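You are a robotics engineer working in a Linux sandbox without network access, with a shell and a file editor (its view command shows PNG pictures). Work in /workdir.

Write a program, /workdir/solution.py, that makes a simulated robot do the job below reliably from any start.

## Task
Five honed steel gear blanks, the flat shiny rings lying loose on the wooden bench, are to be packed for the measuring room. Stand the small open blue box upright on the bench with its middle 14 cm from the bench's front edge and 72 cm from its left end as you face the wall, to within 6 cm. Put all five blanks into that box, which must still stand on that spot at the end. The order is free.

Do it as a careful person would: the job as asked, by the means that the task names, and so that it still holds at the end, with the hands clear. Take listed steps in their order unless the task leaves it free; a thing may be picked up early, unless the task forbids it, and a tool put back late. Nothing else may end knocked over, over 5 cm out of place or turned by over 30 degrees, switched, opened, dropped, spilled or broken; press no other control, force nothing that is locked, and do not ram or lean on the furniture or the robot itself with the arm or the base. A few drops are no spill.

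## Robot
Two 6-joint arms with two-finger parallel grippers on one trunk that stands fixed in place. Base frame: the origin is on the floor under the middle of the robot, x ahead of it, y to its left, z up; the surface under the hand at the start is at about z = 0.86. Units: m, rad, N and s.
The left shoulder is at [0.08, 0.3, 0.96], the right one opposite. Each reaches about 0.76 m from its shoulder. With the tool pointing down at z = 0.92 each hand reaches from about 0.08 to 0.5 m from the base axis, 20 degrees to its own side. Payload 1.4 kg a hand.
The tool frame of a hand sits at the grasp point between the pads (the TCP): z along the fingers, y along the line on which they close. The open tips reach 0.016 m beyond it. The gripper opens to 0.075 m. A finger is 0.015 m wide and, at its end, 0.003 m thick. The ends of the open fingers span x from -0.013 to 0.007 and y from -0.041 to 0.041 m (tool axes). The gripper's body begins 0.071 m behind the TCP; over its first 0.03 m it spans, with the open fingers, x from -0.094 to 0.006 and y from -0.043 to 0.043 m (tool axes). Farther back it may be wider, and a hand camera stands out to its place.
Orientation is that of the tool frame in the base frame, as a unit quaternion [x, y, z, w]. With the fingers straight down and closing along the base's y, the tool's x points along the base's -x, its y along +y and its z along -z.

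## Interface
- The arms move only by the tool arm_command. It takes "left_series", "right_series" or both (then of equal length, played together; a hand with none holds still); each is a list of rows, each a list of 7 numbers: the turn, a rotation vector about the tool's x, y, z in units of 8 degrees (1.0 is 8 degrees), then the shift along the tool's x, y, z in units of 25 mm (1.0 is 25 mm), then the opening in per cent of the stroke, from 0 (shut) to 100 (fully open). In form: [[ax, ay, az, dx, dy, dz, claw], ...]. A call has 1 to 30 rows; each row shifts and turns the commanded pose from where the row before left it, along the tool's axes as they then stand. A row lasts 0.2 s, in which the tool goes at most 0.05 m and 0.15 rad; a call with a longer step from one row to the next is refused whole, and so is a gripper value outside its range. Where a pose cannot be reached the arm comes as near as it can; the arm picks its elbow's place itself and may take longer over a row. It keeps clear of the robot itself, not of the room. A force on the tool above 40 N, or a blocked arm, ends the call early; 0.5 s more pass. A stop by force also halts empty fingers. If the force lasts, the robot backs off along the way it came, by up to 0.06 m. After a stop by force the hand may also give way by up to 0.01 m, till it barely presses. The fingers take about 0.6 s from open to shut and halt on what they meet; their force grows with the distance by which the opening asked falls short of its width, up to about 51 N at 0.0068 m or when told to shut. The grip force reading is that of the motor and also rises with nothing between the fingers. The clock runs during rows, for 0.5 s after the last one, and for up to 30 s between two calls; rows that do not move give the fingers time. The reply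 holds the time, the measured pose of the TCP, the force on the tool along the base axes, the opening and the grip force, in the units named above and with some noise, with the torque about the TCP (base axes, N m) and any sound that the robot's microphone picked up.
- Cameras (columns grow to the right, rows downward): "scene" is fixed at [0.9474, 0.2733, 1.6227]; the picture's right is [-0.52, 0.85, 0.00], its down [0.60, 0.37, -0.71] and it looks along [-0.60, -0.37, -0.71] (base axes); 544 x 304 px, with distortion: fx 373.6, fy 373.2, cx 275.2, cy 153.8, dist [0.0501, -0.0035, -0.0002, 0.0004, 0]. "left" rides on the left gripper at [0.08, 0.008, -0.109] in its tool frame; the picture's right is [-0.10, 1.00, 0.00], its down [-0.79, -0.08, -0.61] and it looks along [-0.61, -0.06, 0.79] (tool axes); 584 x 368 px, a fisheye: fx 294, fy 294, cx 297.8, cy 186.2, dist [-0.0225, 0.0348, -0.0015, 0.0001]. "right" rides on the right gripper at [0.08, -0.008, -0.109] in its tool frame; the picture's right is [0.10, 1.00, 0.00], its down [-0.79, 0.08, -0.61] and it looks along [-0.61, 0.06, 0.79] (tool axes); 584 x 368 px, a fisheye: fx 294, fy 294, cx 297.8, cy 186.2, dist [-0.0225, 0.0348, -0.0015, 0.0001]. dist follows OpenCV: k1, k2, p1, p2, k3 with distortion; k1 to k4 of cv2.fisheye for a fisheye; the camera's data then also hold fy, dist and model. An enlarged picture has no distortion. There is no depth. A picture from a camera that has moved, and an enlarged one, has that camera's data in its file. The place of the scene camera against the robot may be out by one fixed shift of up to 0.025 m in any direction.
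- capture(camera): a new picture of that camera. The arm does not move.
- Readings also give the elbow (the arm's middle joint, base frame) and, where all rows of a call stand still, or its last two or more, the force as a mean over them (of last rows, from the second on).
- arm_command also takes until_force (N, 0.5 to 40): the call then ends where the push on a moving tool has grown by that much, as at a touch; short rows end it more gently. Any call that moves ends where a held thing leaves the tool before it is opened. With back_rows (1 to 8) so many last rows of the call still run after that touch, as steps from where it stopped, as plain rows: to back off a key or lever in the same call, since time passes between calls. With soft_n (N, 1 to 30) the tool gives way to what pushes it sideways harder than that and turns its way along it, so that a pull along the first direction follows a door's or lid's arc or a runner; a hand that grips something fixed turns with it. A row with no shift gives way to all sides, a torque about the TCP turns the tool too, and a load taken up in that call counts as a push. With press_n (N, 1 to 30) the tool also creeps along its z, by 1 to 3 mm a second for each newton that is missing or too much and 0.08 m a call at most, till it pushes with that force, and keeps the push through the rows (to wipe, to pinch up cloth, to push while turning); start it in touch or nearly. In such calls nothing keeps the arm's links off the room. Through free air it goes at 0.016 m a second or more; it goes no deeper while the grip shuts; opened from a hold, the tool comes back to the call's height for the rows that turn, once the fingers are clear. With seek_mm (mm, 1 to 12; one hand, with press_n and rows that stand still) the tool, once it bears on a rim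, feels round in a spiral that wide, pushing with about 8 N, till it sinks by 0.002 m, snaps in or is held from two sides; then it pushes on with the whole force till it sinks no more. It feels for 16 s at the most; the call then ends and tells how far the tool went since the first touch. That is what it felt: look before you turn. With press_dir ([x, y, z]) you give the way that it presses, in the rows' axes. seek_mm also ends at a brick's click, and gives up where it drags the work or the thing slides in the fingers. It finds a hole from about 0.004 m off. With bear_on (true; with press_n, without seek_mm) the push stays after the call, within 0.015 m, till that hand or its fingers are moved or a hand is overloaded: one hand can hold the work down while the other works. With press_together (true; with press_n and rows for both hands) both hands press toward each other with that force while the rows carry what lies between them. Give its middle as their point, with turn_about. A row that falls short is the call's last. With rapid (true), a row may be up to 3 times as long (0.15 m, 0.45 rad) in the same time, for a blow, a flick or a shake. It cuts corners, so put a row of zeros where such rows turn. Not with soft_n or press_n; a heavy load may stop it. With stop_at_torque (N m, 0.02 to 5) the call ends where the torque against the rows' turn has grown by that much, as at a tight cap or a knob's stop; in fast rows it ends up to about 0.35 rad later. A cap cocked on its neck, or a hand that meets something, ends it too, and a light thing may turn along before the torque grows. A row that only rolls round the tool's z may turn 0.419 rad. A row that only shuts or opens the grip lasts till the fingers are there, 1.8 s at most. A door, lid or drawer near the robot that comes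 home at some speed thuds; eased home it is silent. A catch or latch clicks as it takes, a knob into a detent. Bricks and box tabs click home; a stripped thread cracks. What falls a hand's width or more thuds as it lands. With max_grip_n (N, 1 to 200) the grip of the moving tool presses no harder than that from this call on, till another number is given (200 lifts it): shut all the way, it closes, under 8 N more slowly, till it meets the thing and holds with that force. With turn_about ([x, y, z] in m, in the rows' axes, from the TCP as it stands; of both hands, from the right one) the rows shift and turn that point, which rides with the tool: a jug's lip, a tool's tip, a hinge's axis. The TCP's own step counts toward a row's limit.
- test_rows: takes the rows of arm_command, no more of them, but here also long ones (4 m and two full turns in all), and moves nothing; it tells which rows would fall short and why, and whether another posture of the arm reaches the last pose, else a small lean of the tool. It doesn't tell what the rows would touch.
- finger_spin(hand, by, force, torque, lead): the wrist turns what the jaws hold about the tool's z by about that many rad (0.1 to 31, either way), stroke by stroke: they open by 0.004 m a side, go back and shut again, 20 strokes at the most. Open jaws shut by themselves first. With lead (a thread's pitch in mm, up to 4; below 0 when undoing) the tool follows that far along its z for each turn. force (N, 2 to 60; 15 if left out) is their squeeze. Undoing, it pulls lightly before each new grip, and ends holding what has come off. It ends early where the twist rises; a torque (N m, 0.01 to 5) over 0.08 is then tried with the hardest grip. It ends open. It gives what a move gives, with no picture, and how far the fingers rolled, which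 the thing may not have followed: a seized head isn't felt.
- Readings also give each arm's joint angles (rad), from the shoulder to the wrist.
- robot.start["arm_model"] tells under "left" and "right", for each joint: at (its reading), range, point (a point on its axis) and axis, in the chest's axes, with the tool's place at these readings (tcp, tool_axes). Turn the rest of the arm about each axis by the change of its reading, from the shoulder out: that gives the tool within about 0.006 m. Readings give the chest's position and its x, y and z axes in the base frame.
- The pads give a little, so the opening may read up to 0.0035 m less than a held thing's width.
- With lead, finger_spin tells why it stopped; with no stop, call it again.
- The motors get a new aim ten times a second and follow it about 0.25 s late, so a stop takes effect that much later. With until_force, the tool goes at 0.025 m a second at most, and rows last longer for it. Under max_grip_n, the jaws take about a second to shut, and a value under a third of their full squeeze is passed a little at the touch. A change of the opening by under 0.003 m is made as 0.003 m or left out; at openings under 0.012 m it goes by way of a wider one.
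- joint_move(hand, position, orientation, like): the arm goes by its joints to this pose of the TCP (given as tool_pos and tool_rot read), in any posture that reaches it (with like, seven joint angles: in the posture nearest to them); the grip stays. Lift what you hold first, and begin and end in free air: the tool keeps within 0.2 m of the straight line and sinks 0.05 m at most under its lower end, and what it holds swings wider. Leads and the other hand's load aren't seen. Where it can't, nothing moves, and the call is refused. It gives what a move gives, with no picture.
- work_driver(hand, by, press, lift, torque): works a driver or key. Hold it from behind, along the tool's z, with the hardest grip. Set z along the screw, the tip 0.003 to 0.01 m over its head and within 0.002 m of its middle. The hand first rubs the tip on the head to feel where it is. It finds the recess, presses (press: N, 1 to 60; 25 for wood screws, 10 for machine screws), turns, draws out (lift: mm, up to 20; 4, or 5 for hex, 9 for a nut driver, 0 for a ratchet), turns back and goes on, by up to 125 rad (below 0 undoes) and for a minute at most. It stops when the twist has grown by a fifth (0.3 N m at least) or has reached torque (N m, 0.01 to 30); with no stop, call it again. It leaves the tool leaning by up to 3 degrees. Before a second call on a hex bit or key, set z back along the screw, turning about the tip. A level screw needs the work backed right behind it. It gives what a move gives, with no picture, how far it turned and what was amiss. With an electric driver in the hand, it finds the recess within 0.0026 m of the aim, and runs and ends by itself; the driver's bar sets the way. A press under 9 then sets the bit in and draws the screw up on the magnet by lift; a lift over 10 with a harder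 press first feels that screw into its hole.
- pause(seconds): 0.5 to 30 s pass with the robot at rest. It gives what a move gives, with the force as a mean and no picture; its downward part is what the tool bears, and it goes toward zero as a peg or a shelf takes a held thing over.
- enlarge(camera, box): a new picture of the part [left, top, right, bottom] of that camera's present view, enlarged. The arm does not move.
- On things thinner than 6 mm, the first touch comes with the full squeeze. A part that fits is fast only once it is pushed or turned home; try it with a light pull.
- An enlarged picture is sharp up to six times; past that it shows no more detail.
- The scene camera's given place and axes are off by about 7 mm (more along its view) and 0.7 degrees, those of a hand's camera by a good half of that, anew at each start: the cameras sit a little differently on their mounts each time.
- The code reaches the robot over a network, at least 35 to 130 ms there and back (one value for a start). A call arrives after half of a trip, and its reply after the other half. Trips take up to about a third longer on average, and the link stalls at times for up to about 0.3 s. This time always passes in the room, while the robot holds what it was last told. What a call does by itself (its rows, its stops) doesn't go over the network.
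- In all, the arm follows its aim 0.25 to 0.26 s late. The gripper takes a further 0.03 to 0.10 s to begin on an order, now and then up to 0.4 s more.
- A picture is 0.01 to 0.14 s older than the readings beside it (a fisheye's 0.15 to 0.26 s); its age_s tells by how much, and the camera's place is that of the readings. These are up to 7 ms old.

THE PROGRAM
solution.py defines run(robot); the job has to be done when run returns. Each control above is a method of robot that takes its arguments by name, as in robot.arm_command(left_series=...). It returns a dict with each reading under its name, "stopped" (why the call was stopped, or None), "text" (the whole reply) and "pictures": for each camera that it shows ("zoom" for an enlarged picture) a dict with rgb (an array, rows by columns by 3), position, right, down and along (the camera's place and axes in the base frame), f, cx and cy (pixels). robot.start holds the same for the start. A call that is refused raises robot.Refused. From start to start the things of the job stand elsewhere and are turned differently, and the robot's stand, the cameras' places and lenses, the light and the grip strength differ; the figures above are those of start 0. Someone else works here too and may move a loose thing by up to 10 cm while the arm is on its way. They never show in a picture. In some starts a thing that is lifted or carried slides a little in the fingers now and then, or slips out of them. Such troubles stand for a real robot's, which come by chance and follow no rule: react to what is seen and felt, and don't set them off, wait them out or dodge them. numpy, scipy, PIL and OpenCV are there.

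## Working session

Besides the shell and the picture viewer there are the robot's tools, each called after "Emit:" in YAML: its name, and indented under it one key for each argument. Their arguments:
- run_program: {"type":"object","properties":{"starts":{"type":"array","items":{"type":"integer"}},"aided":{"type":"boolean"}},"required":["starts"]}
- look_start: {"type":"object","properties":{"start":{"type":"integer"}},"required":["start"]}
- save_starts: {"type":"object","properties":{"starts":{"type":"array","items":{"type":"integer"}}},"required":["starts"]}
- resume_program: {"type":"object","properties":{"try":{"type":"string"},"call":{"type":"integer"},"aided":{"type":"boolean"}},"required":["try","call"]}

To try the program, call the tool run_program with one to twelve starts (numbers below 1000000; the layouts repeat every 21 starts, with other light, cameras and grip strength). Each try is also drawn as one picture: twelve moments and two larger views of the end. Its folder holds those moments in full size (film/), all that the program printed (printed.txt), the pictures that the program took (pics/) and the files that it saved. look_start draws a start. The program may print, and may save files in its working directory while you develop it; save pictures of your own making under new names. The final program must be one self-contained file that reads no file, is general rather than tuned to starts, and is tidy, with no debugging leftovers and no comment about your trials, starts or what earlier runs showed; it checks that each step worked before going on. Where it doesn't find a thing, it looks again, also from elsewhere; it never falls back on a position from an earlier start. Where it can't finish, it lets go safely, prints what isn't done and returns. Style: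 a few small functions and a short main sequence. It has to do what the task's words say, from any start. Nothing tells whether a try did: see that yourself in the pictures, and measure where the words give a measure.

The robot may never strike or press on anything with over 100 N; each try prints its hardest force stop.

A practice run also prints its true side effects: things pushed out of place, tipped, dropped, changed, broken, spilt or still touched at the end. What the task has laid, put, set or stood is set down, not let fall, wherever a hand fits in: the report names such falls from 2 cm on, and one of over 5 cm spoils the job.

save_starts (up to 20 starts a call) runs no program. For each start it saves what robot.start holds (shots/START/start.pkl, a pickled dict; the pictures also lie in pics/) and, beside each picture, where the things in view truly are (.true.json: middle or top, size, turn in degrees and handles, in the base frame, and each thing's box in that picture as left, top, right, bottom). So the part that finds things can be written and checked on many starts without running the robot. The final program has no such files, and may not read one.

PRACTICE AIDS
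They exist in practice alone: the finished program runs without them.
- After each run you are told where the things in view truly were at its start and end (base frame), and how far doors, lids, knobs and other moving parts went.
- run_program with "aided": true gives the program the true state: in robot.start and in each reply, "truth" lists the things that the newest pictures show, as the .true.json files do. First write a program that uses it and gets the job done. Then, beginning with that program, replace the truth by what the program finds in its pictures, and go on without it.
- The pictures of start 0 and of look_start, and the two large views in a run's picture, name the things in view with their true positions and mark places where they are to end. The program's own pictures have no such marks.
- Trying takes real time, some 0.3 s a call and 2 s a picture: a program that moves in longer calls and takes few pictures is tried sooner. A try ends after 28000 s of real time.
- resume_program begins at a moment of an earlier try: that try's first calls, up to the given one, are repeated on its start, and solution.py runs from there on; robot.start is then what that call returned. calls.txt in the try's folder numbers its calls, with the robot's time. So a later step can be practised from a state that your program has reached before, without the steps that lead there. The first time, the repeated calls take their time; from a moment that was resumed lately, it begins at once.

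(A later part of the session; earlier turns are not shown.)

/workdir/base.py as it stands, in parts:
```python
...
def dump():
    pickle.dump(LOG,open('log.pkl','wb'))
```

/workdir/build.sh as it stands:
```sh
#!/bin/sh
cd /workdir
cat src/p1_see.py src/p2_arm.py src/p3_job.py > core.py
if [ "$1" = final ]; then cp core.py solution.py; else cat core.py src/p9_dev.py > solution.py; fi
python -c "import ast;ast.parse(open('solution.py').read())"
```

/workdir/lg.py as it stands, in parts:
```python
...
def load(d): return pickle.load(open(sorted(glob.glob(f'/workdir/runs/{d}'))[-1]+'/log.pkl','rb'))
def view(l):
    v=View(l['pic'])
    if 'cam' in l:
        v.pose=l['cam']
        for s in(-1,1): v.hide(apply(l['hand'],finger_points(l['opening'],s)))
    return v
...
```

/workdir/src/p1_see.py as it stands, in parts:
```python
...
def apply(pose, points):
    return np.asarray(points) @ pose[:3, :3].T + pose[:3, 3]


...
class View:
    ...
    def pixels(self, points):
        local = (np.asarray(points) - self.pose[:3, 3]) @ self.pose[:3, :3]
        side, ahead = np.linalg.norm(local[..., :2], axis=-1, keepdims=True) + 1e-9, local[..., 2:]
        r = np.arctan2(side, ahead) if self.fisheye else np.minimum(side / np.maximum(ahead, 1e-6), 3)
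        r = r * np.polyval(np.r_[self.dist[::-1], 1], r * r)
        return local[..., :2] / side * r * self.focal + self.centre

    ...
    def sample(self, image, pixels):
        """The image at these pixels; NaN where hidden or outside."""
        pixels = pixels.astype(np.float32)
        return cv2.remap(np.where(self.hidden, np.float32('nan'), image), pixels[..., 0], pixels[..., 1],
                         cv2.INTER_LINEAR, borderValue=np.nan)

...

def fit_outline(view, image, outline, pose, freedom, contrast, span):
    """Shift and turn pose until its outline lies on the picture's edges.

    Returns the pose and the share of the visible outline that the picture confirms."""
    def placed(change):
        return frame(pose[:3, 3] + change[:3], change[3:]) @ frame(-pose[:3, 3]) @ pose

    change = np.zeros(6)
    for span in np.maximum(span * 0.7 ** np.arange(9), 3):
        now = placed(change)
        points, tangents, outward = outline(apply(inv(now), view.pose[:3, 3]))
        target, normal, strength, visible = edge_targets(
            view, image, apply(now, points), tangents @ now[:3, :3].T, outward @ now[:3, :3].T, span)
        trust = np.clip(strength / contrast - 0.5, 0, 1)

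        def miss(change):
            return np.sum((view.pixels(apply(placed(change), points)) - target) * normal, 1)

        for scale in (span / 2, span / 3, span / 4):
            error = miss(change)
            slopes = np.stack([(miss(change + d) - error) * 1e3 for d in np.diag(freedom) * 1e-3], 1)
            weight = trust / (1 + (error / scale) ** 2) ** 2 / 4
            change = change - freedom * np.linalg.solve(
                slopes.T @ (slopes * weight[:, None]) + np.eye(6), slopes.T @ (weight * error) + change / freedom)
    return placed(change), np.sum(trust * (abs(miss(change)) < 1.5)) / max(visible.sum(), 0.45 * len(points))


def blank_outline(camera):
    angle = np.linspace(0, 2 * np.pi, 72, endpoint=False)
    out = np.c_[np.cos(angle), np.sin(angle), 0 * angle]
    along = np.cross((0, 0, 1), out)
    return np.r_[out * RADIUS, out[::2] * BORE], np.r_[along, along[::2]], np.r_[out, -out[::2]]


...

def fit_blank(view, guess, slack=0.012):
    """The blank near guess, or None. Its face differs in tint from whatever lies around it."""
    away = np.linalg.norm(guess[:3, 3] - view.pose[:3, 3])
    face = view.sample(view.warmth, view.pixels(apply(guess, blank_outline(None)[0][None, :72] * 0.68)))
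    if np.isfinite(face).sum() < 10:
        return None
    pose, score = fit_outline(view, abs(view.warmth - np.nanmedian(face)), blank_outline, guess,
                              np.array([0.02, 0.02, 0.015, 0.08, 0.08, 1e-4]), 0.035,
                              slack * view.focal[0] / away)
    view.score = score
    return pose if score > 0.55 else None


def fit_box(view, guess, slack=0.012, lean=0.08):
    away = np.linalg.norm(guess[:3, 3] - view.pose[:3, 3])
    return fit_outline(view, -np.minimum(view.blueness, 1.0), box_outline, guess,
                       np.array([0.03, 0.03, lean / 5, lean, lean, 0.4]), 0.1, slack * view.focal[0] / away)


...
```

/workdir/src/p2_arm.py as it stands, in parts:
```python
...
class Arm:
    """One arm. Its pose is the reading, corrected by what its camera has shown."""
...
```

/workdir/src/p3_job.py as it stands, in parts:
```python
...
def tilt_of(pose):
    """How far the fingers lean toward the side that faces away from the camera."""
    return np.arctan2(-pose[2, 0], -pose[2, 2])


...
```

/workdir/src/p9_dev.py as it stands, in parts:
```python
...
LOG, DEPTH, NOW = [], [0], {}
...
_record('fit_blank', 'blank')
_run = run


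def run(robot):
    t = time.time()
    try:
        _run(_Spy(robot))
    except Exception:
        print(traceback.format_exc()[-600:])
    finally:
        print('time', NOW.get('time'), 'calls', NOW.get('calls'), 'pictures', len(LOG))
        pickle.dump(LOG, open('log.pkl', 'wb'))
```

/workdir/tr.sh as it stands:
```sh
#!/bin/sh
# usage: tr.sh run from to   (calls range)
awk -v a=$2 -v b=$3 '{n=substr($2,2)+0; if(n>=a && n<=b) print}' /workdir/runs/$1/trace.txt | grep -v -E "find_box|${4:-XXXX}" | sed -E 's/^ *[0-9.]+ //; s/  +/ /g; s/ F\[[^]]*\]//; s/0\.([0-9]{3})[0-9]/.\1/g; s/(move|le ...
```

View /workdir/viz/a.png

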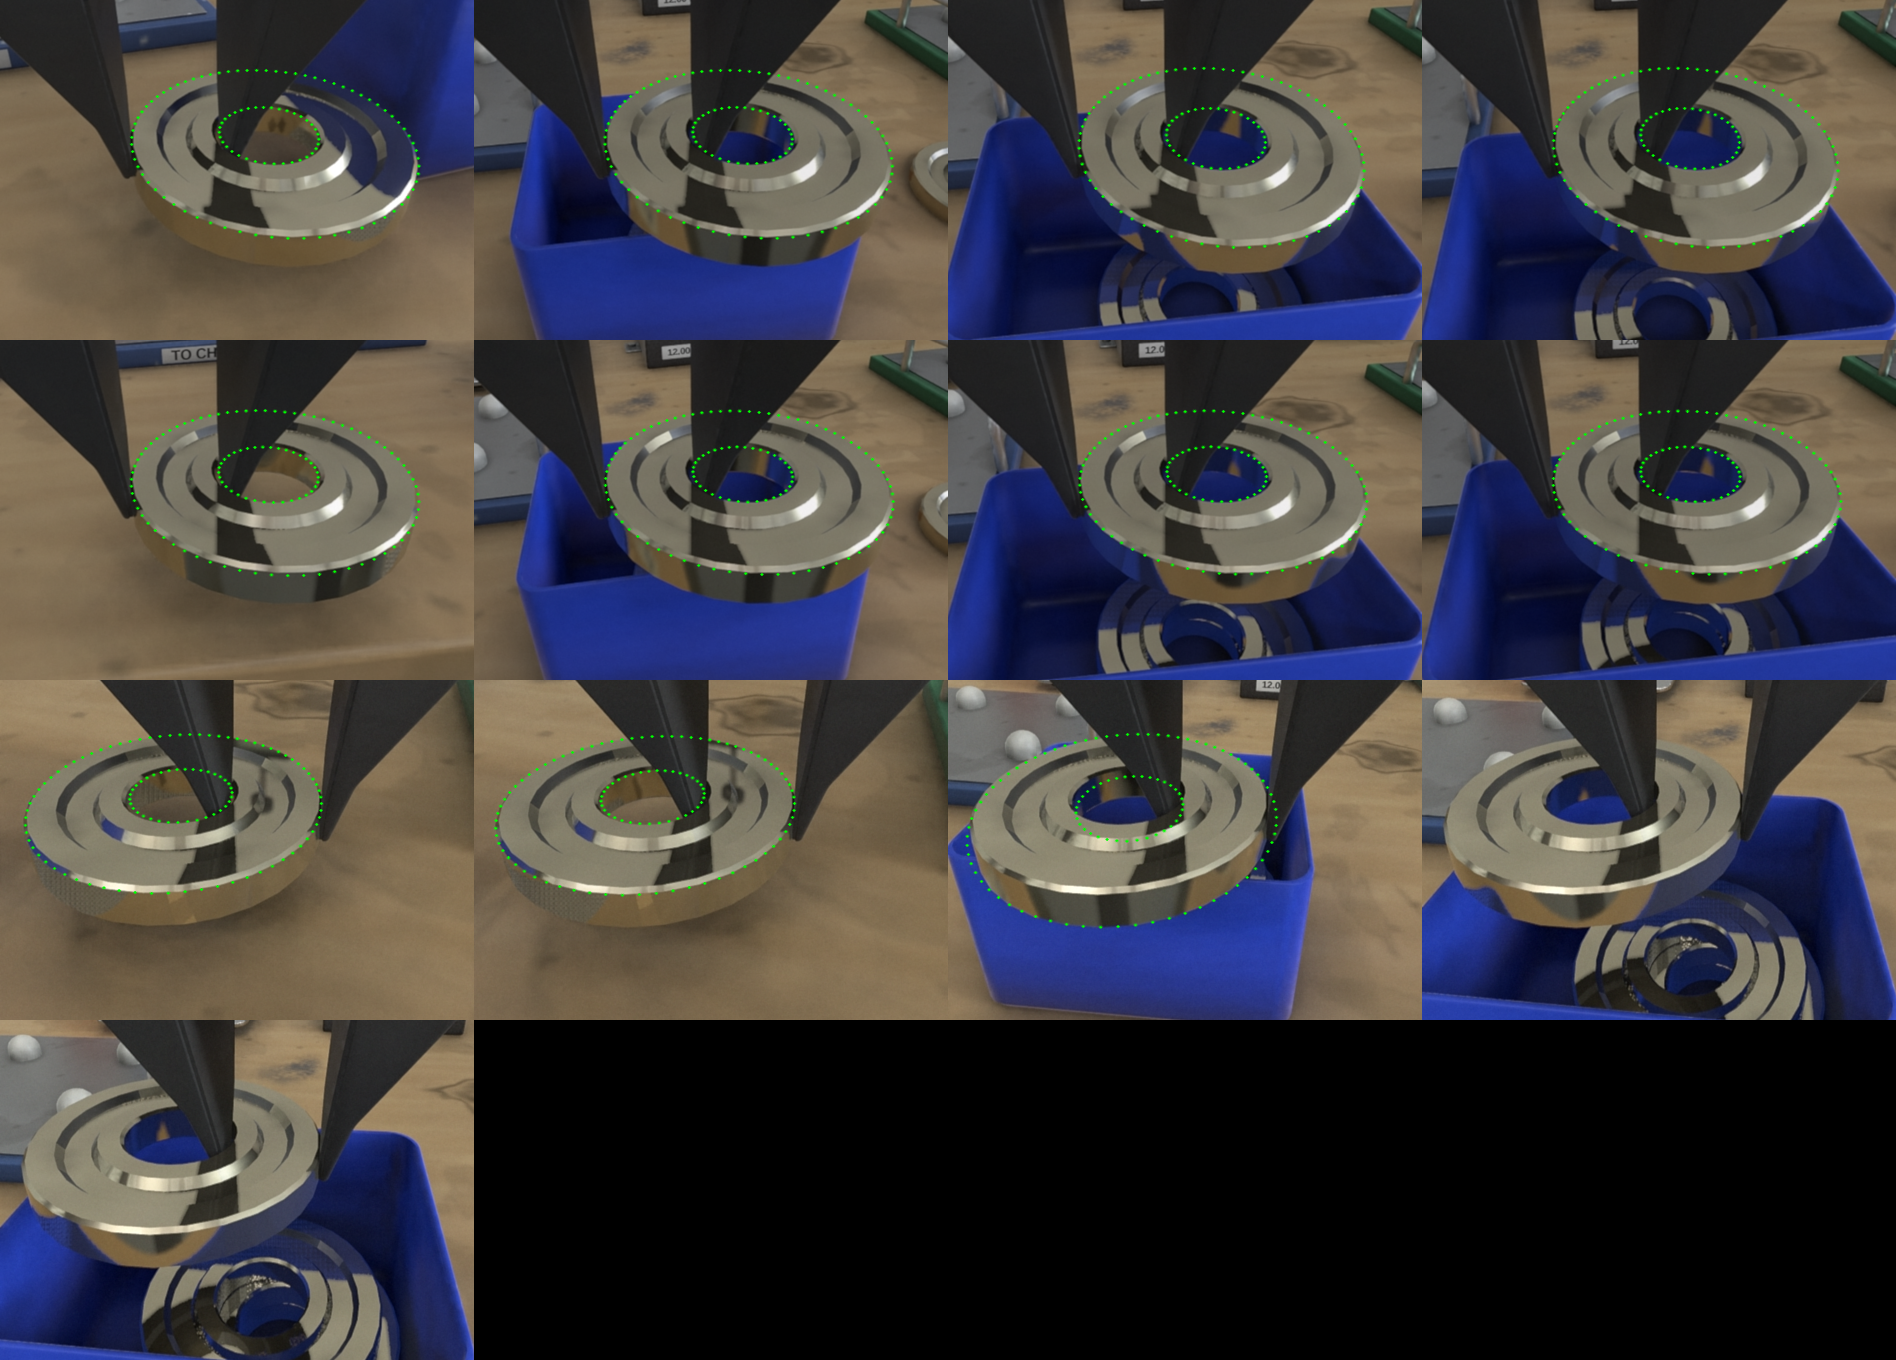

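```bash
cd /workdir && python - <<'E'
s=open('src/p1_see.py').read()
a=s.index("def fit_blank(");b=s.index("def fit_box(")
s=s[:a]+'''def fit_blank(view, guess):
    """The blank near guess, or None. Its face differs in tint from whatever lies around it."""
    face = view.sample(view.warmth, view.pixels(apply(guess, blank_outline(None)[0][None, :72] * 0.68)))
    if np.isfinite(face).sum() < 10:
        return None
    image = np.minimum(abs(view.warmth - np.nanmedian(face)), 0.3)
    pose, score = max((fit_outline(view, image, blank_outline, guess, np.array([0.02, 0.02, 0.015, 0.08, 0.08, 1e-4]),
                                   0.035, slack) for slack in (0.004, 0.012)), key=lambda fit: fit[1])
    view.score = score
    return pose if score > 0.55 else None


'''+s[b:]
s=s.replace("""    away = np.linalg.norm(guess[:3, 3] - view.pose[:3, 3])
    return fit_outline(view, -np.minimum""","""    return fit_outline(view, -np.minimum""").replace("0.1, slack * view.focal[0] / away)","0.1, slack)")
s=s.replace("def fit_outline(view, image, outline, pose, freedom, contrast, span):","def fit_outline(view, image, outline, pose, freedom, contrast, slack):")
s=s.replace("""    change = np.zeros(6)
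    for span in np.maximum(span * 0.7""","""    change, span = np.zeros(6), slack * view.focal[0] / np.linalg.norm(pose[:3, 3] - view.pose[:3, 3])
    for span in np.maximum(span * 0.7""")
open('src/p1_see.py','w').write(s)
s=open('src/p9_dev.py').read()
s=s.replace("_run = run\n","""_send, JLOG = Arm.send, []


def _logged_send(arm, rows):
    aim, way, before = arm.aim.copy(), arm.way.copy(), arm.joints.copy()
    try:
        _send(arm, rows)
    finally:
        JLOG.append(dict(side=arm.side, call=NOW['calls'], aim=aim, way=way, before=before, joints=arm.joints.copy(), rows=np.array(rows),
                         claw=arm.claw, opening=arm.opening, raw=NOW[arm.side + '_joint angles'], force=NOW[arm.side + '_contact_force'], text=NOW['text']))


Arm.send = _logged_send
_run = run
""").replace("        pickle.dump(LOG, open('log.pkl', 'wb'))","        pickle.dump(LOG, open('log.pkl', 'wb'))\n        pickle.dump(JLOG, open('joints.pkl', 'wb'))")
open('src/p9_dev.py','w').write(s)
E
./build.sh; python - <<'E'
from lg import *
L=load('008_start2');last=None
for i,l in enumerate(L):
    if l['tag']=='sight_blank': last=None
    if l['tag']=='sight_held':
        if last is None: last=inv(l['hand'])@l['fits'][0][1]
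        v=view(l);f=fit_blank(v,l['hand']@last)
        if f is not None: last=p=inv(l['hand'])@f;print(i,'%.2f'%v.score,p[:3,3],np.degrees(tilt_of(inv(p))).round(1),np.degrees(np.arcsin(p[1,2])).round(1))
        else: print(i,v.score)
E
grep -n "^31[3-9]" runs/008_start2/calls.txt
```

```text
39 0.73 [-0.0021 -0.0275  0.0089] 22.8 -0.2
41 0.75 [-0.002  -0.0281  0.0098] 22.2 -0.3
43 0.81 [-0.001  -0.0279  0.0124] 18.1 -0.3
45 0.75 [-0.0018 -0.0282  0.0121] 17.7 -0.2
50 0.64 [-0.0017 -0.0281  0.0089] 21.6 -0.3
52 0.75 [-0.0019 -0.0284  0.0098] 21.3 -0.7
54 0.80 [-0.0016 -0.0281  0.0106] 18.7 -0.4
56 0.77 [-0.0015 -0.0283  0.0108] 18.8 -0.4
61 0.72 [-0.0019 -0.0282  0.0093] 22.3 0.6
63 0.79 [-0.002  -0.028   0.0094] 22.4 0.3
65 0.83 [-0.0023 -0.028   0.0094] 22.5 0.4
67 0.84 [-0.0021 -0.0279  0.0095] 22.7 0.3
80 0.71 [-0.0026  0.0278  0.0099] 22.5 -0.6
89 0.86 [-0.0017  0.0284  0.0094] 22.8 -0.0
91 0.74 [-0.0016  0.0283  0.0095] 22.7 -0.2
93 0.71 [-0.0017  0.0281  0.0094] 22.7 -0.0
95 0.73 [-0.0017  0.0284  0.0096] 22.4 0.0
313:313 448.1 s capture
314:314 448.4 s enlarge
315:315 449.9 s arm_command
316:316 451.3 s arm_command
317:317 452.9 s arm_command
318:318 454.4 s arm_command
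```

Emit:
run_program:
  starts: [8,13]
  aided: true

```text
start 8: the program ran to its end; ended at 33 s after 23 calls; force stops 0; side effects: none; picture: runs/009_start8/film.png
truly, at the start (base frame, m): sample box middle [0.684, -0.156, 0.9], turned -42.0 degrees; checking bench top top [0.74, -0.18, 0.86], turned 90.0 degrees; honed gear blank middle [0.373, 0.207, 0.866], turned 92.0 degrees; honed gear blank middle [0.505, 0.229, 0.866], turned -19.0 degrees; honed gear blank middle [0.381, -0.248, 0.866], turned 78.0 degrees; honed gear blank middle [0.5, -0.323, 0.866], turned 14.0 degrees; honed gear blank middle [0.401, 0.069, 0.866], turned -88.0 degrees; sponge middle [0.682, 0.4, 0.876]; blue peg tray middle [0.682, 0.155, 0.893], turned -90.0 degrees; green peg tray middle [0.682, -0.515, 0.893], turned -90.0 degrees
truly, at the end (base frame, m): sample box middle [0.684, -0.156, 0.9], turned -42.0 degrees; checking bench top top [0.74, -0.18, 0.86], turned 90.0 degrees; honed gear blank middle [0.373, 0.207, 0.866], turned 92.0 degrees; honed gear blank middle [0.505, 0.229, 0.866], turned -19.0 degrees; honed gear blank middle [0.381, -0.248, 0.866], turned 78.0 degrees; honed gear blank middle [0.5, -0.323, 0.866], turned 14.0 degrees; honed gear blank middle [0.401, 0.069, 0.866], turned -88.0 degrees; sponge middle [0.682, 0.4, 0.876]
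truly, parts that move: top bench drawer slides from 0 (shut) to 420 (open) mm: 0 at the start, 0 to 0 on the way, 0 at the end; gauge plunger slides from 0 (shut) to 28 (open) mm: -0 at the start, -0 to -0 on the way, -0 at the end; parts scale tare button slides from 0 (shut) to 2 (open) mm: -0 at the start, -0 to -0 on the way, -0 at the end
st:first + 30])
    ~~~~~~~~~^^^^^^^^^^^^^^^^^^^^^^^^
  File "solution.py", line 926, in _logged_send
    _send(arm, rows)
    ~~~~~^^^^^^^^^^^
  File "solution.py", line 391, in send
    reply = self.robot.arm_command(**{self.side + '_series': np.array(rows).tolist()})
  File "solution.py", line 865, in call
    r = getattr(self._r, name)(**k)
           ~~~~~~~~~~~~^^
Refused: row 16 steps farther than a row can; nothing moved

time 31.9 calls 22 pictures 9

start 13: the program ran to its end; ended at 34 s after 25 calls; force stops 0; side effects: none; picture: runs/009_start13/film.png
truly, at the start (base frame, m): sample box middle [0.631, -0.06, 0.9], turned -112.0 degrees; checking bench top top [0.79, -0.13, 0.86], turned 90.0 degrees; honed gear blank middle [0.439, 0.303, 0.866], turned 160.0 degrees; honed gear blank middle [0.59, 0.262, 0.866], turned -97.0 degrees; honed gear blank middle [0.444, -0.198, 0.866], turned -115.0 degrees; honed gear blank middle [0.595, -0.23, 0.866], turned -176.0 degrees; honed gear blank middle [0.55, 0.108, 0.866], turned 175.0 degrees; blue peg tray middle [0.79, 0.24, 0.893], turned -90.0 degrees; green peg tray middle [0.79, -0.43, 0.893], turned -90.0 degrees; top bench drawer middle [0.596, -0.62, 0.71], slid to 0.0 (shut 0.0, open 0.42); sponge middle [0.79, 0.485, 0.876]
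truly, at the end (base frame, m): sample box middle [0.631, -0.06, 0.9], turned -112.0 degrees; checking bench top top [0.79, -0.13, 0.86], turned 90.0 degrees; honed gear blank middle [0.439, 0.303, 0.866], turned 160.0 degrees; honed gear blank middle [0.59, 0.262, 0.866], turned -97.0 degrees; honed gear blank middle [0.444, -0.198, 0.866], turned -115.0 degrees; honed gear blank middle [0.595, -0.23, 0.866], turned -176.0 degrees; honed gear blank middle [0.55, 0.108, 0.866], turned 175.0 degrees
truly, parts that move: top bench drawer slides from 0 (shut) to 420 (open) mm: 0 at the start, 0 to 0 on the way, 0 at the end; gauge plunger slides from 0 (shut) to 28 (open) mm: -0 at the start, -0 to -0 on the way, -0 at the end
st:first + 30])
    ~~~~~~~~~^^^^^^^^^^^^^^^^^^^^^^^^
  File "solution.py", line 926, in _logged_send
    _send(arm, rows)
    ~~~~~^^^^^^^^^^^
  File "solution.py", line 391, in send
    reply = self.robot.arm_command(**{self.side + '_series': np.array(rows).tolist()})
  File "solution.py", line 865, in call
    r = getattr(self._r, name)(**k)
           ~~~~~~~~~~~~^^
Refused: row 15 steps farther than a row can; nothing moved

time 33.5 calls 24 pictures 10
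```

```bash
cd /workdir && ./tr.sh 009_start8 17 25 | tail -8; python - <<'E'
import pickle,numpy as np
np.set_printoptions(precision=3,suppress=True,linewidth=170)
J=pickle.load(open('runs/009_start8/joints.pkl','rb'));j=J[-1]
print(j['before'],j['aim']);r=j['rows'];print(np.c_[np.linalg.norm(r[:,:3],axis=1)*np.radians(8),np.linalg.norm(r[:,3:6],axis=1)*.025].T)
print(J[-2]['text'])
E
```

```text
#19 look L7 None
#19 level_by [.681 -.157 .847 y134.6 n2.8,-4.0] lean [ 3.8 -1.8 -2.5] rise .008
#19 inspect_box (right, [.689 -.168 .860 y134.6 n0.0,0.0])
#20 move <.379 -.144 1.0100 y25.9 t33.0 r0.0> miss [-0.3 2. -2. ] 0.2 w.075
#21 look L8 None
#22 move <.300 -.330 1.0800 y8.6 t34.0 r0.0> miss [-1.7 -0.5 1.3] 0.3 w.075
#22 plan_box (right, (-.792, .837, -1), 3.1416)
#22 > carry_box (right, [.689 -.168 .860 y134.6 n0.0,0.0], (-.792, .837, -1), [ .469 -0.101 ], 3.1416)
[-0.259 -0.359  1.786  1.216  1.297 -0.318] [0.421 1.047 0.296 1.182 2.052 1.064]
[[0.022 0.019 0.029 0.039 0.048 0.056 0.063 0.068 0.072 0.074 0.074 0.072 0.068 0.061 0.134 0.312 0.241 0.51  0.034 0.009 0.   ]
 [0.007 0.008 0.013 0.017 0.021 0.024 0.027 0.029 0.03  0.031 0.032 0.031 0.029 0.027 0.022 0.016 0.013 0.024 0.008 0.002 0.   ]]
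time: 31.9
left_tool_pos: [0.298, 0.3298, 1.0793]
left_tool_rot: [0.074, 0.954, -0.021, 0.291]
left_contact_force: [1.5, 1.6, 1.7]
left_ft_torque: [0.01, 0.05, -0.03]
left_grip_width: 0.075
left_finger_force: 0.1
left_joint angles: [-0.208, -0.405, 0.0, 1.799, 1.185, 1.374, -0.305]
left_elbow: [-0.0222, 0.283, 1.2029]
right_tool_pos: [0.2983, -0.3305, 1.0727]
right_tool_rot: [-0.062, 0.959, 0.057, 0.272]
right_contact_force: [0.9, 1.9, -1.8]
right_ft_torque: [-0.05, -0.01, -0.08]
right_grip_width: 0.075
right_finger_force: 0.1
right_joint angles: [-0.258, -0.358, 0.0, 1.785, 1.215, 1.299, -0.319]
right_elbow: [-0.01, -0.281, 1.2071]
right joints allow a turn about the tool's z of: [2.618, -1.745]
chest position: [-0.0, -0.0, 0.9599]
chest axes: [[1.0, 0.0, 0.0], [0.0, 1.0, 0.0], [0.0, 0.0, 1.0]]
```

```bash
cd /workdir; ls; cat build.sh; wc -l src/*.py; cat src/p1_see.py
```

```text
an1.py
base.py
build.sh
cam.py
core.py
edges.py
feat.py
feat2.py
fitr.py
geo.py
kin.py
lay.py
lg.py
mont.py
p1path.py
pics
reach.py
runs
shots
showlog.py
solution.py
src
start0
summ.py
t_boxdim.py
t_cal.py
t_hand.py
t_plan.py
t_ring.py
t_scene.py
tile.py
tr.sh
viz
#!/bin/sh
cd /workdir
cat src/p1_see.py src/p2_arm.py src/p3_job.py > core.py
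if [ "$1" = final ]; then cp core.py solution.py; else cat core.py src/p9_dev.py > solution.py; fi
python -c "import ast;ast.parse(open('solution.py').read())"
  298 src/p1_see.py
  170 src/p2_arm.py
  342 src/p3_job.py
  135 src/p9_dev.py
  945 total
"""Stand the blue box on its spot on the bench and stack the five gear blanks in it.

The arms' readings are a few degrees off, so every grasp and every set-down is aimed with the
hand's own camera: the outline of a blank or of the box gives its place relative to the fingers
and, since both stand level on the bench, also the hand's true lean and height.
"""
import itertools

import cv2
import numpy as np
from numpy.linalg import inv
from scipy import ndimage
from scipy.optimize import least_squares
from scipy.spatial.transform import Rotation

# The job (m).
BLANKS = 5
FROM_FRONT, FROM_LEFT, SPOT_TOLERANCE = 0.14, 0.72, 0.06
BENCH, BENCH_THICK = 0.86, 0.04

# The things (m). A blank's frame lies in its top face, the box's in its underside.
RADIUS, BORE, THICK = 0.042, 0.015, 0.012
BOX_HALF, BOX_HEIGHT, BOX_CORNER, BOX_WALL = np.array([0.05, 0.065]), 0.08, 0.01, 0.003
RIM = BENCH + BOX_HEIGHT

# The gripper (m, tool frame). A finger is a wedge: far edge x and thickness at each z.
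STROKE, BLANK_OPENING, BOX_OPENING = 0.075, 0.046, 0.03
FINGER_NEAR = 0.006
FINGER_Z = np.array([-0.06, -0.05, -0.046, -0.033, -0.02, 0.0, 0.016])
FINGER_FAR = np.array([-0.096, -0.096, -0.075, -0.052, -0.04, -0.021, -0.006])
FINGER_THICK = np.array([0.031, 0.028, 0.026, 0.02, 0.014, 0.007, 0.003])
CAMERA = np.array([0.087, 0.0, -0.118])

# The arm: its six joints among the readings, and how far friction lets each trail its aim (rad).
JOINTS = [0, 1, 3, 4, 5, 6]
PLAY = np.array([0.0035, 0.009, 0.008, 0.004, 0.0055, 0.0055])
CLEAR = RIM + 0.045

# Parts of a hand's picture that are enlarged, as fractions of its width and height.
TIPS, CLOSE, WIDE = (0.29, 0.19, 0.74, 0.62), (0.26, 0.0, 0.75, 0.62), (0.17, 0.0, 0.84, 0.8)


class Failed(Exception):
    """A step did not work."""


# ---------------------------------------------------------------- geometry

def frame(position=(0, 0, 0), turn=(0, 0, 0)):
    pose = np.eye(4)
    pose[:3, :3] = cv2.Rodrigues(np.array(turn, float))[0]
    pose[:3, 3] = position
    return pose


def apply(pose, points):
    return np.asarray(points) @ pose[:3, :3].T + pose[:3, 3]


def shifted(pose, x=0.0, y=0.0, z=0.0):
    return frame((x, y, z)) @ pose


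def turn_of(pose):
    return Rotation.from_matrix(pose[:3, :3]).as_rotvec()


def yaw_of(pose):
    return np.arctan2(-pose[0, 1], pose[1, 1])


def angle_between(a, b):
    return np.arccos(np.clip((np.sum(a[:3, :3] * b[:3, :3]) - 1) / 2, -1, 1))


def distance(a, b):
    """Between two poses, in plan."""
    return np.linalg.norm(a[:2, 3] - b[:2, 3])


def at_height(pose, z):
    return shifted(pose, z=z - pose[2, 3])


def tool(position, yaw, tilt):
    """Tool pose with the fingers leaning forward by tilt and closing level, across the yaw."""
    return frame(position, (0, 0, yaw)) @ frame(turn=(0, np.pi - tilt, 0))


def finger_points(opening, side):
    """Points on the edges of one finger, in the tool frame."""
    z = np.linspace(FINGER_Z[0], FINGER_Z[-1], 20)
    edges = itertools.product((np.full(len(z), FINGER_NEAR), np.interp(z, FINGER_Z, FINGER_FAR)),
                              (0 * z, np.interp(z, FINGER_Z, FINGER_THICK)))
    return np.vstack([np.c_[x, side * (opening / 2 + y), z] for x, y in edges])


# ---------------------------------------------------------------- seeing

class View:
    """A picture and its camera; hidden marks the pixels that the hand covers."""

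    def __init__(self, picture):
        axes = np.array([picture['right'], picture['down'], picture['along']]).T
        self.pose = frame(picture['position'], Rotation.from_matrix(axes).as_rotvec())
        self.focal = np.array([picture['f'], picture.get('fy', picture['f'])])
        self.centre = np.array([picture['cx'], picture['cy']])
        self.fisheye = picture.get('model') == 'fisheye'
        self.dist = np.array(picture.get('dist', (0, 0)))[:4 if self.fisheye else 2]
        self.logs = np.log(cv2.GaussianBlur(picture['rgb'].astype(np.float32), (0, 0), 0.7) + 8)
        self.warmth = self.logs @ np.float32([1, -0.6, -0.4])
        self.blueness = self.logs @ np.float32([-0.5, -0.5, 1])
        self.hidden = np.zeros(self.warmth.shape, np.uint8)

    def pixels(self, points):
        local = (np.asarray(points) - self.pose[:3, 3]) @ self.pose[:3, :3]
        side, ahead = np.linalg.norm(local[..., :2], axis=-1, keepdims=True) + 1e-9, local[..., 2:]
        r = np.arctan2(side, ahead) if self.fisheye else np.minimum(side / np.maximum(ahead, 1e-6), 3)
        r = r * np.polyval(np.r_[self.dist[::-1], 1], r * r)
        return local[..., :2] / side * r * self.focal + self.centre

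    def hide(self, points):
        hull = cv2.convexHull(self.pixels(points).astype(np.int32))
        cv2.fillConvexPoly(self.hidden, hull, 1)
        cv2.polylines(self.hidden, [hull], True, 1, 7)

    def sample(self, image, pixels):
        """The image at these pixels; NaN where hidden or outside."""
        pixels = pixels.astype(np.float32)
        return cv2.remap(np.where(self.hidden, np.float32('nan'), image), pixels[..., 0], pixels[..., 1],
                         cv2.INTER_LINEAR, borderValue=np.nan)

    def from_above(self, image, xs, ys, z):
        grid = np.stack(np.meshgrid(xs, ys, [z], indexing='ij'), -1)[:, :, 0]
        return self.sample(image, self.pixels(grid))


def edge_targets(view, image, points, tangents, outward, span):
    """Across each outline point, the place where the image rises most steeply going outward."""
    here = view.pixels(points)
    normal = (view.pixels(points + 1e-4 * tangents) - here)[:, ::-1] * (1, -1)
    normal *= np.sign(np.sum((view.pixels(points + 1e-4 * outward) - here) * normal, 1))[:, None]
    normal /= np.linalg.norm(normal, axis=1, keepdims=True) + 1e-12
    steps = np.arange(-span - 3, span + 3.1, 0.5)
    profile = view.sample(image, here[:, None] + steps[:, None] * normal[:, None])
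    slope = np.nan_to_num(5 * ndimage.gaussian_filter1d(profile, 2, order=1, truncate=3))
    slope *= np.maximum(1 - 0.4 * (steps / span) ** 2, 0) * (abs(steps) <= span)
    strength = slope.max(1)
    peak = np.maximum(slope - 0.7 * strength[:, None], 0) * (abs(steps - steps[slope.argmax(1), None]) < 2.1)
    offset = peak @ steps / (peak.sum(1) + 1e-9)
    return here + offset[:, None] * normal, normal, strength, np.isfinite(profile[:, len(steps) // 2])


def fit_outline(view, image, outline, pose, freedom, contrast, slack):
    """Shift and turn pose until its outline lies on the picture's edges.

    Returns the pose and the share of the visible outline that the picture confirms."""
    def placed(change):
        return frame(pose[:3, 3] + change[:3], change[3:]) @ frame(-pose[:3, 3]) @ pose

    change, span = np.zeros(6), slack * view.focal[0] / np.linalg.norm(pose[:3, 3] - view.pose[:3, 3])
    for span in np.maximum(span * 0.7 ** np.arange(9), 3):
        now = placed(change)
        points, tangents, outward = outline(apply(inv(now), view.pose[:3, 3]))
        target, normal, strength, visible = edge_targets(
            view, image, apply(now, points), tangents @ now[:3, :3].T, outward @ now[:3, :3].T, span)
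        trust = np.clip(strength / contrast - 0.5, 0, 1)

        def miss(change):
            return np.sum((view.pixels(apply(placed(change), points)) - target) * normal, 1)

        for scale in (span / 2, span / 3, span / 4):
            error = miss(change)
            slopes = np.stack([(miss(change + d) - error) * 1e3 for d in np.diag(freedom) * 1e-3], 1)
            weight = trust / (1 + (error / scale) ** 2) ** 2 / 4
            change = change - freedom * np.linalg.solve(
                slopes.T @ (slopes * weight[:, None]) + np.eye(6), slopes.T @ (weight * error) + change / freedom)
    return placed(change), np.sum(trust * (abs(miss(change)) < 1.5)) / max(visible.sum(), 0.45 * len(points))


def blank_outline(camera):
    angle = np.linspace(0, 2 * np.pi, 72, endpoint=False)
    out = np.c_[np.cos(angle), np.sin(angle), 0 * angle]
    along = np.cross((0, 0, 1), out)
    return np.r_[out * RADIUS, out[::2] * BORE], np.r_[along, along[::2]], np.r_[out, -out[::2]]


def box_outline(camera):
    """The box's silhouette as seen from this camera position (in the box's frame)."""
    angle = np.linspace(0, 2 * np.pi, 64, endpoint=False) + np.pi / 64
    round_out = np.c_[np.cos(angle), np.sin(angle)]
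    corners = np.sign(round_out) * (BOX_HALF - BOX_CORNER) + BOX_CORNER * round_out
    flat_out = np.repeat([[1, 0], [0, 1], [-1, 0], [0, -1]], 20, 0)
    along = np.tile(np.linspace(-1, 1, 20), 4)[:, None] * flat_out[:, ::-1] * (BOX_HALF - BOX_CORNER)
    plan, out = np.r_[flat_out * BOX_HALF + along, corners[::4]], np.r_[flat_out, round_out[::4]]
    out = np.c_[out, np.zeros(len(out))]
    far = np.sum((camera[:2] - plan) * out[:, :2], 1) < 0
    points, tangents = [np.c_[plan, np.where(far, BOX_HEIGHT, BOX_WALL)]], [np.cross((0, 0, 1), out)]
    outward = [np.c_[0.01 * out[:, :2], 2 * far - 1]]
    bearing = np.angle((corners - camera[:2]) @ (1, 1j) / (-camera[:2] @ (1, 1j)))
    for i in (bearing.argmin(), bearing.argmax()):
        points.append(np.c_[np.tile(corners[i], (14, 1)), np.linspace(0.008, BOX_HEIGHT - 0.003, 14)])
        tangents.append(np.tile((0, 0, 1), (14, 1)))
        outward.append(np.tile((*round_out[i], 0), (14, 1)))
    return np.vstack(points), np.vstack(tangents), np.vstack(outward)


def fit_blank(view, guess):
    """The blank near guess, or None. Its face differs in tint from whatever lies around it."""
    face = view.sample(view.warmth, view.pixels(apply(guess, blank_outline(None)[0][None, :72] * 0.68)))
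    if np.isfinite(face).sum() < 10:
        return None
    image = np.minimum(abs(view.warmth - np.nanmedian(face)), 0.3)
    pose, score = max((fit_outline(view, image, blank_outline, guess, np.array([0.02, 0.02, 0.015, 0.08, 0.08, 1e-4]),
                                   0.035, slack) for slack in (0.004, 0.012)), key=lambda fit: fit[1])
    view.score = score
    return pose if score > 0.55 else None


def fit_box(view, guess, slack=0.012, lean=0.08):
    return fit_outline(view, -np.minimum(view.blueness, 1.0), box_outline, guess,
                       np.array([0.03, 0.03, lean / 5, lean, lean, 0.4]), 0.1, slack)


def find_blanks(view, front):
    """Rough places of the blanks on the bench: a cool annulus round a warm hole, on warm wood."""
    step = 0.003
    xs, ys = np.arange(front - 0.06, 0.86, step), np.arange(-0.72, 0.72, step)
    image = view.from_above(view.warmth, xs, ys, BENCH + THICK)
    seen = np.isfinite(image).astype(np.float32)
    offsets = np.add.outer(np.arange(-19, 20), 1j * np.arange(-19, 20)) * step

    def mean(inner, outer, sector=None):
        zone = (abs(offsets) >= inner) & (abs(offsets) < outer)
        if sector is not None:
            zone &= np.floor(np.angle(offsets) / (np.pi / 4)) % 8 == sector
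        zone = np.float32(zone / zone.sum())
        cover = cv2.filter2D(seen, -1, zone)
        return np.where(cover > 0.5, cv2.filter2D(np.nan_to_num(image), -1, zone) / np.maximum(cover, 0.5), np.nan)

    face = np.array([mean(0.02, 0.037, s) for s in range(8)])
    around = np.array([mean(0.046, 0.055, s) for s in range(8)])
    hole = np.sort(np.nan_to_num(mean(0, 0.011) - face), 0)[2]
    edge = np.sort(np.nan_to_num(around - face), 0)[3]
    score = cv2.GaussianBlur(np.float32(np.minimum(hole, edge) + 0.3 * np.minimum(hole, 0.1)), (0, 0), 0.7)
    score[xs < front - 0.015] = 0
    peaks = np.argwhere((score == ndimage.maximum_filter(score, 25)) & (score > 0.055))
    view.scores = sorted([score[i, j] for i, j in peaks], reverse=True)
    return [np.array([xs[i], ys[j]]) for i, j in sorted(peaks, key=lambda p: -score[tuple(p)])]


def find_box(view, lean, guess=None):
    """The upright box in this picture, or None: the deep blue patch whose outline fits."""
    xs, ys = np.arange(0.25, 0.95, 0.004), np.arange(-0.65, 0.65, 0.004)
    blue = np.nan_to_num(view.from_above(view.blueness, xs, ys, BENCH + BOX_HEIGHT / 2)) > 0.7
    labels, count = ndimage.label(ndimage.binary_opening(blue, iterations=6))
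    fits = [] if guess is None else [fit_box(view, guess, slack, lean) for slack in (0.008, 0.02)]
    for label in np.argsort(-np.bincount(labels.ravel())[1:])[:2] + 1:
        cells = np.argwhere(labels == label)
        spots = np.c_[xs[cells[:, 0]], ys[cells[:, 1]], np.full(len(cells), BENCH + BOX_HEIGHT / 2)]
        x, y, _ = np.average(spots, 0, np.linalg.norm(spots - view.pose[:3, 3], axis=1) ** -3)
        fits += [fit_box(view, frame((x, y, BENCH), (0, 0, yaw)), 0.03, lean) for yaw in np.arange(6) * np.pi / 6]
    pose, score = max(fits, key=lambda fit: fit[1], default=(None, 0))
    view.score = score
    return pose if score > 0.6 else None


def find_corner(view):
    """x of the bench's front edge and y of its left end, from a camera that is ahead of the one and
    within the other; None for an end that the picture does not show."""
    x, y, _ = view.pose[:3, 3]
    xs, ys = np.arange(x + 0.01, x + 0.45, 0.002), np.arange(y - 0.2, y + 0.45, 0.002)
    top, underside = (view.from_above(view.warmth, xs, ys, z) for z in (BENCH, BENCH - BENCH_THICK))
    least = np.nanpercentile(top[:, ys < y], 75) - 0.17

    def wood(image):
        labels, _ = ndimage.label(ndimage.binary_opening(np.nan_to_num(image) > least, iterations=2))
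        return labels == np.bincount(labels.ravel())[1:].argmax() + 1

    front = np.median(xs[wood(underside).argmax(0)][(ys > y - 0.12) & (ys < y + 0.02)])
    rows = np.flatnonzero((xs > front + 0.02) & (xs < front + 0.2))
    ends = len(ys) - 1 - wood(top)[rows, ::-1].argmax(1)
    shown = np.isfinite(top[rows, np.minimum(ends + 8, len(ys) - 1)]) & (ends < len(ys) - 8)
    return front, np.median(ys[ends[shown]]) if shown.sum() > 15 else None


def find_tips(views, hand, opening):
    """Pixels of the two fingertips, which stay dark while the bench behind them changes."""
    light = np.max([view.logs.mean(2) for view in views], 0)
    labels, _ = ndimage.label(ndimage.binary_opening(light < np.percentile(light, 70) - 0.6))
    tips = []
    for side in (1, -1):
        u, v = views[-1].pixels(apply(hand, (FINGER_NEAR, side * (opening / 2 + 0.005), -0.015))).astype(int)
        finger = np.bincount(labels[v - 25:v + 25, u - 25:u + 25].ravel(), minlength=2)[1:].argmax() + 1
        rows, columns = np.nonzero(labels == finger)
        end = rows < rows.min(initial=len(light)) + 6
        tips.append((columns[end].mean(), rows[end].mean() - 3.5))
    return np.array(tips)
```

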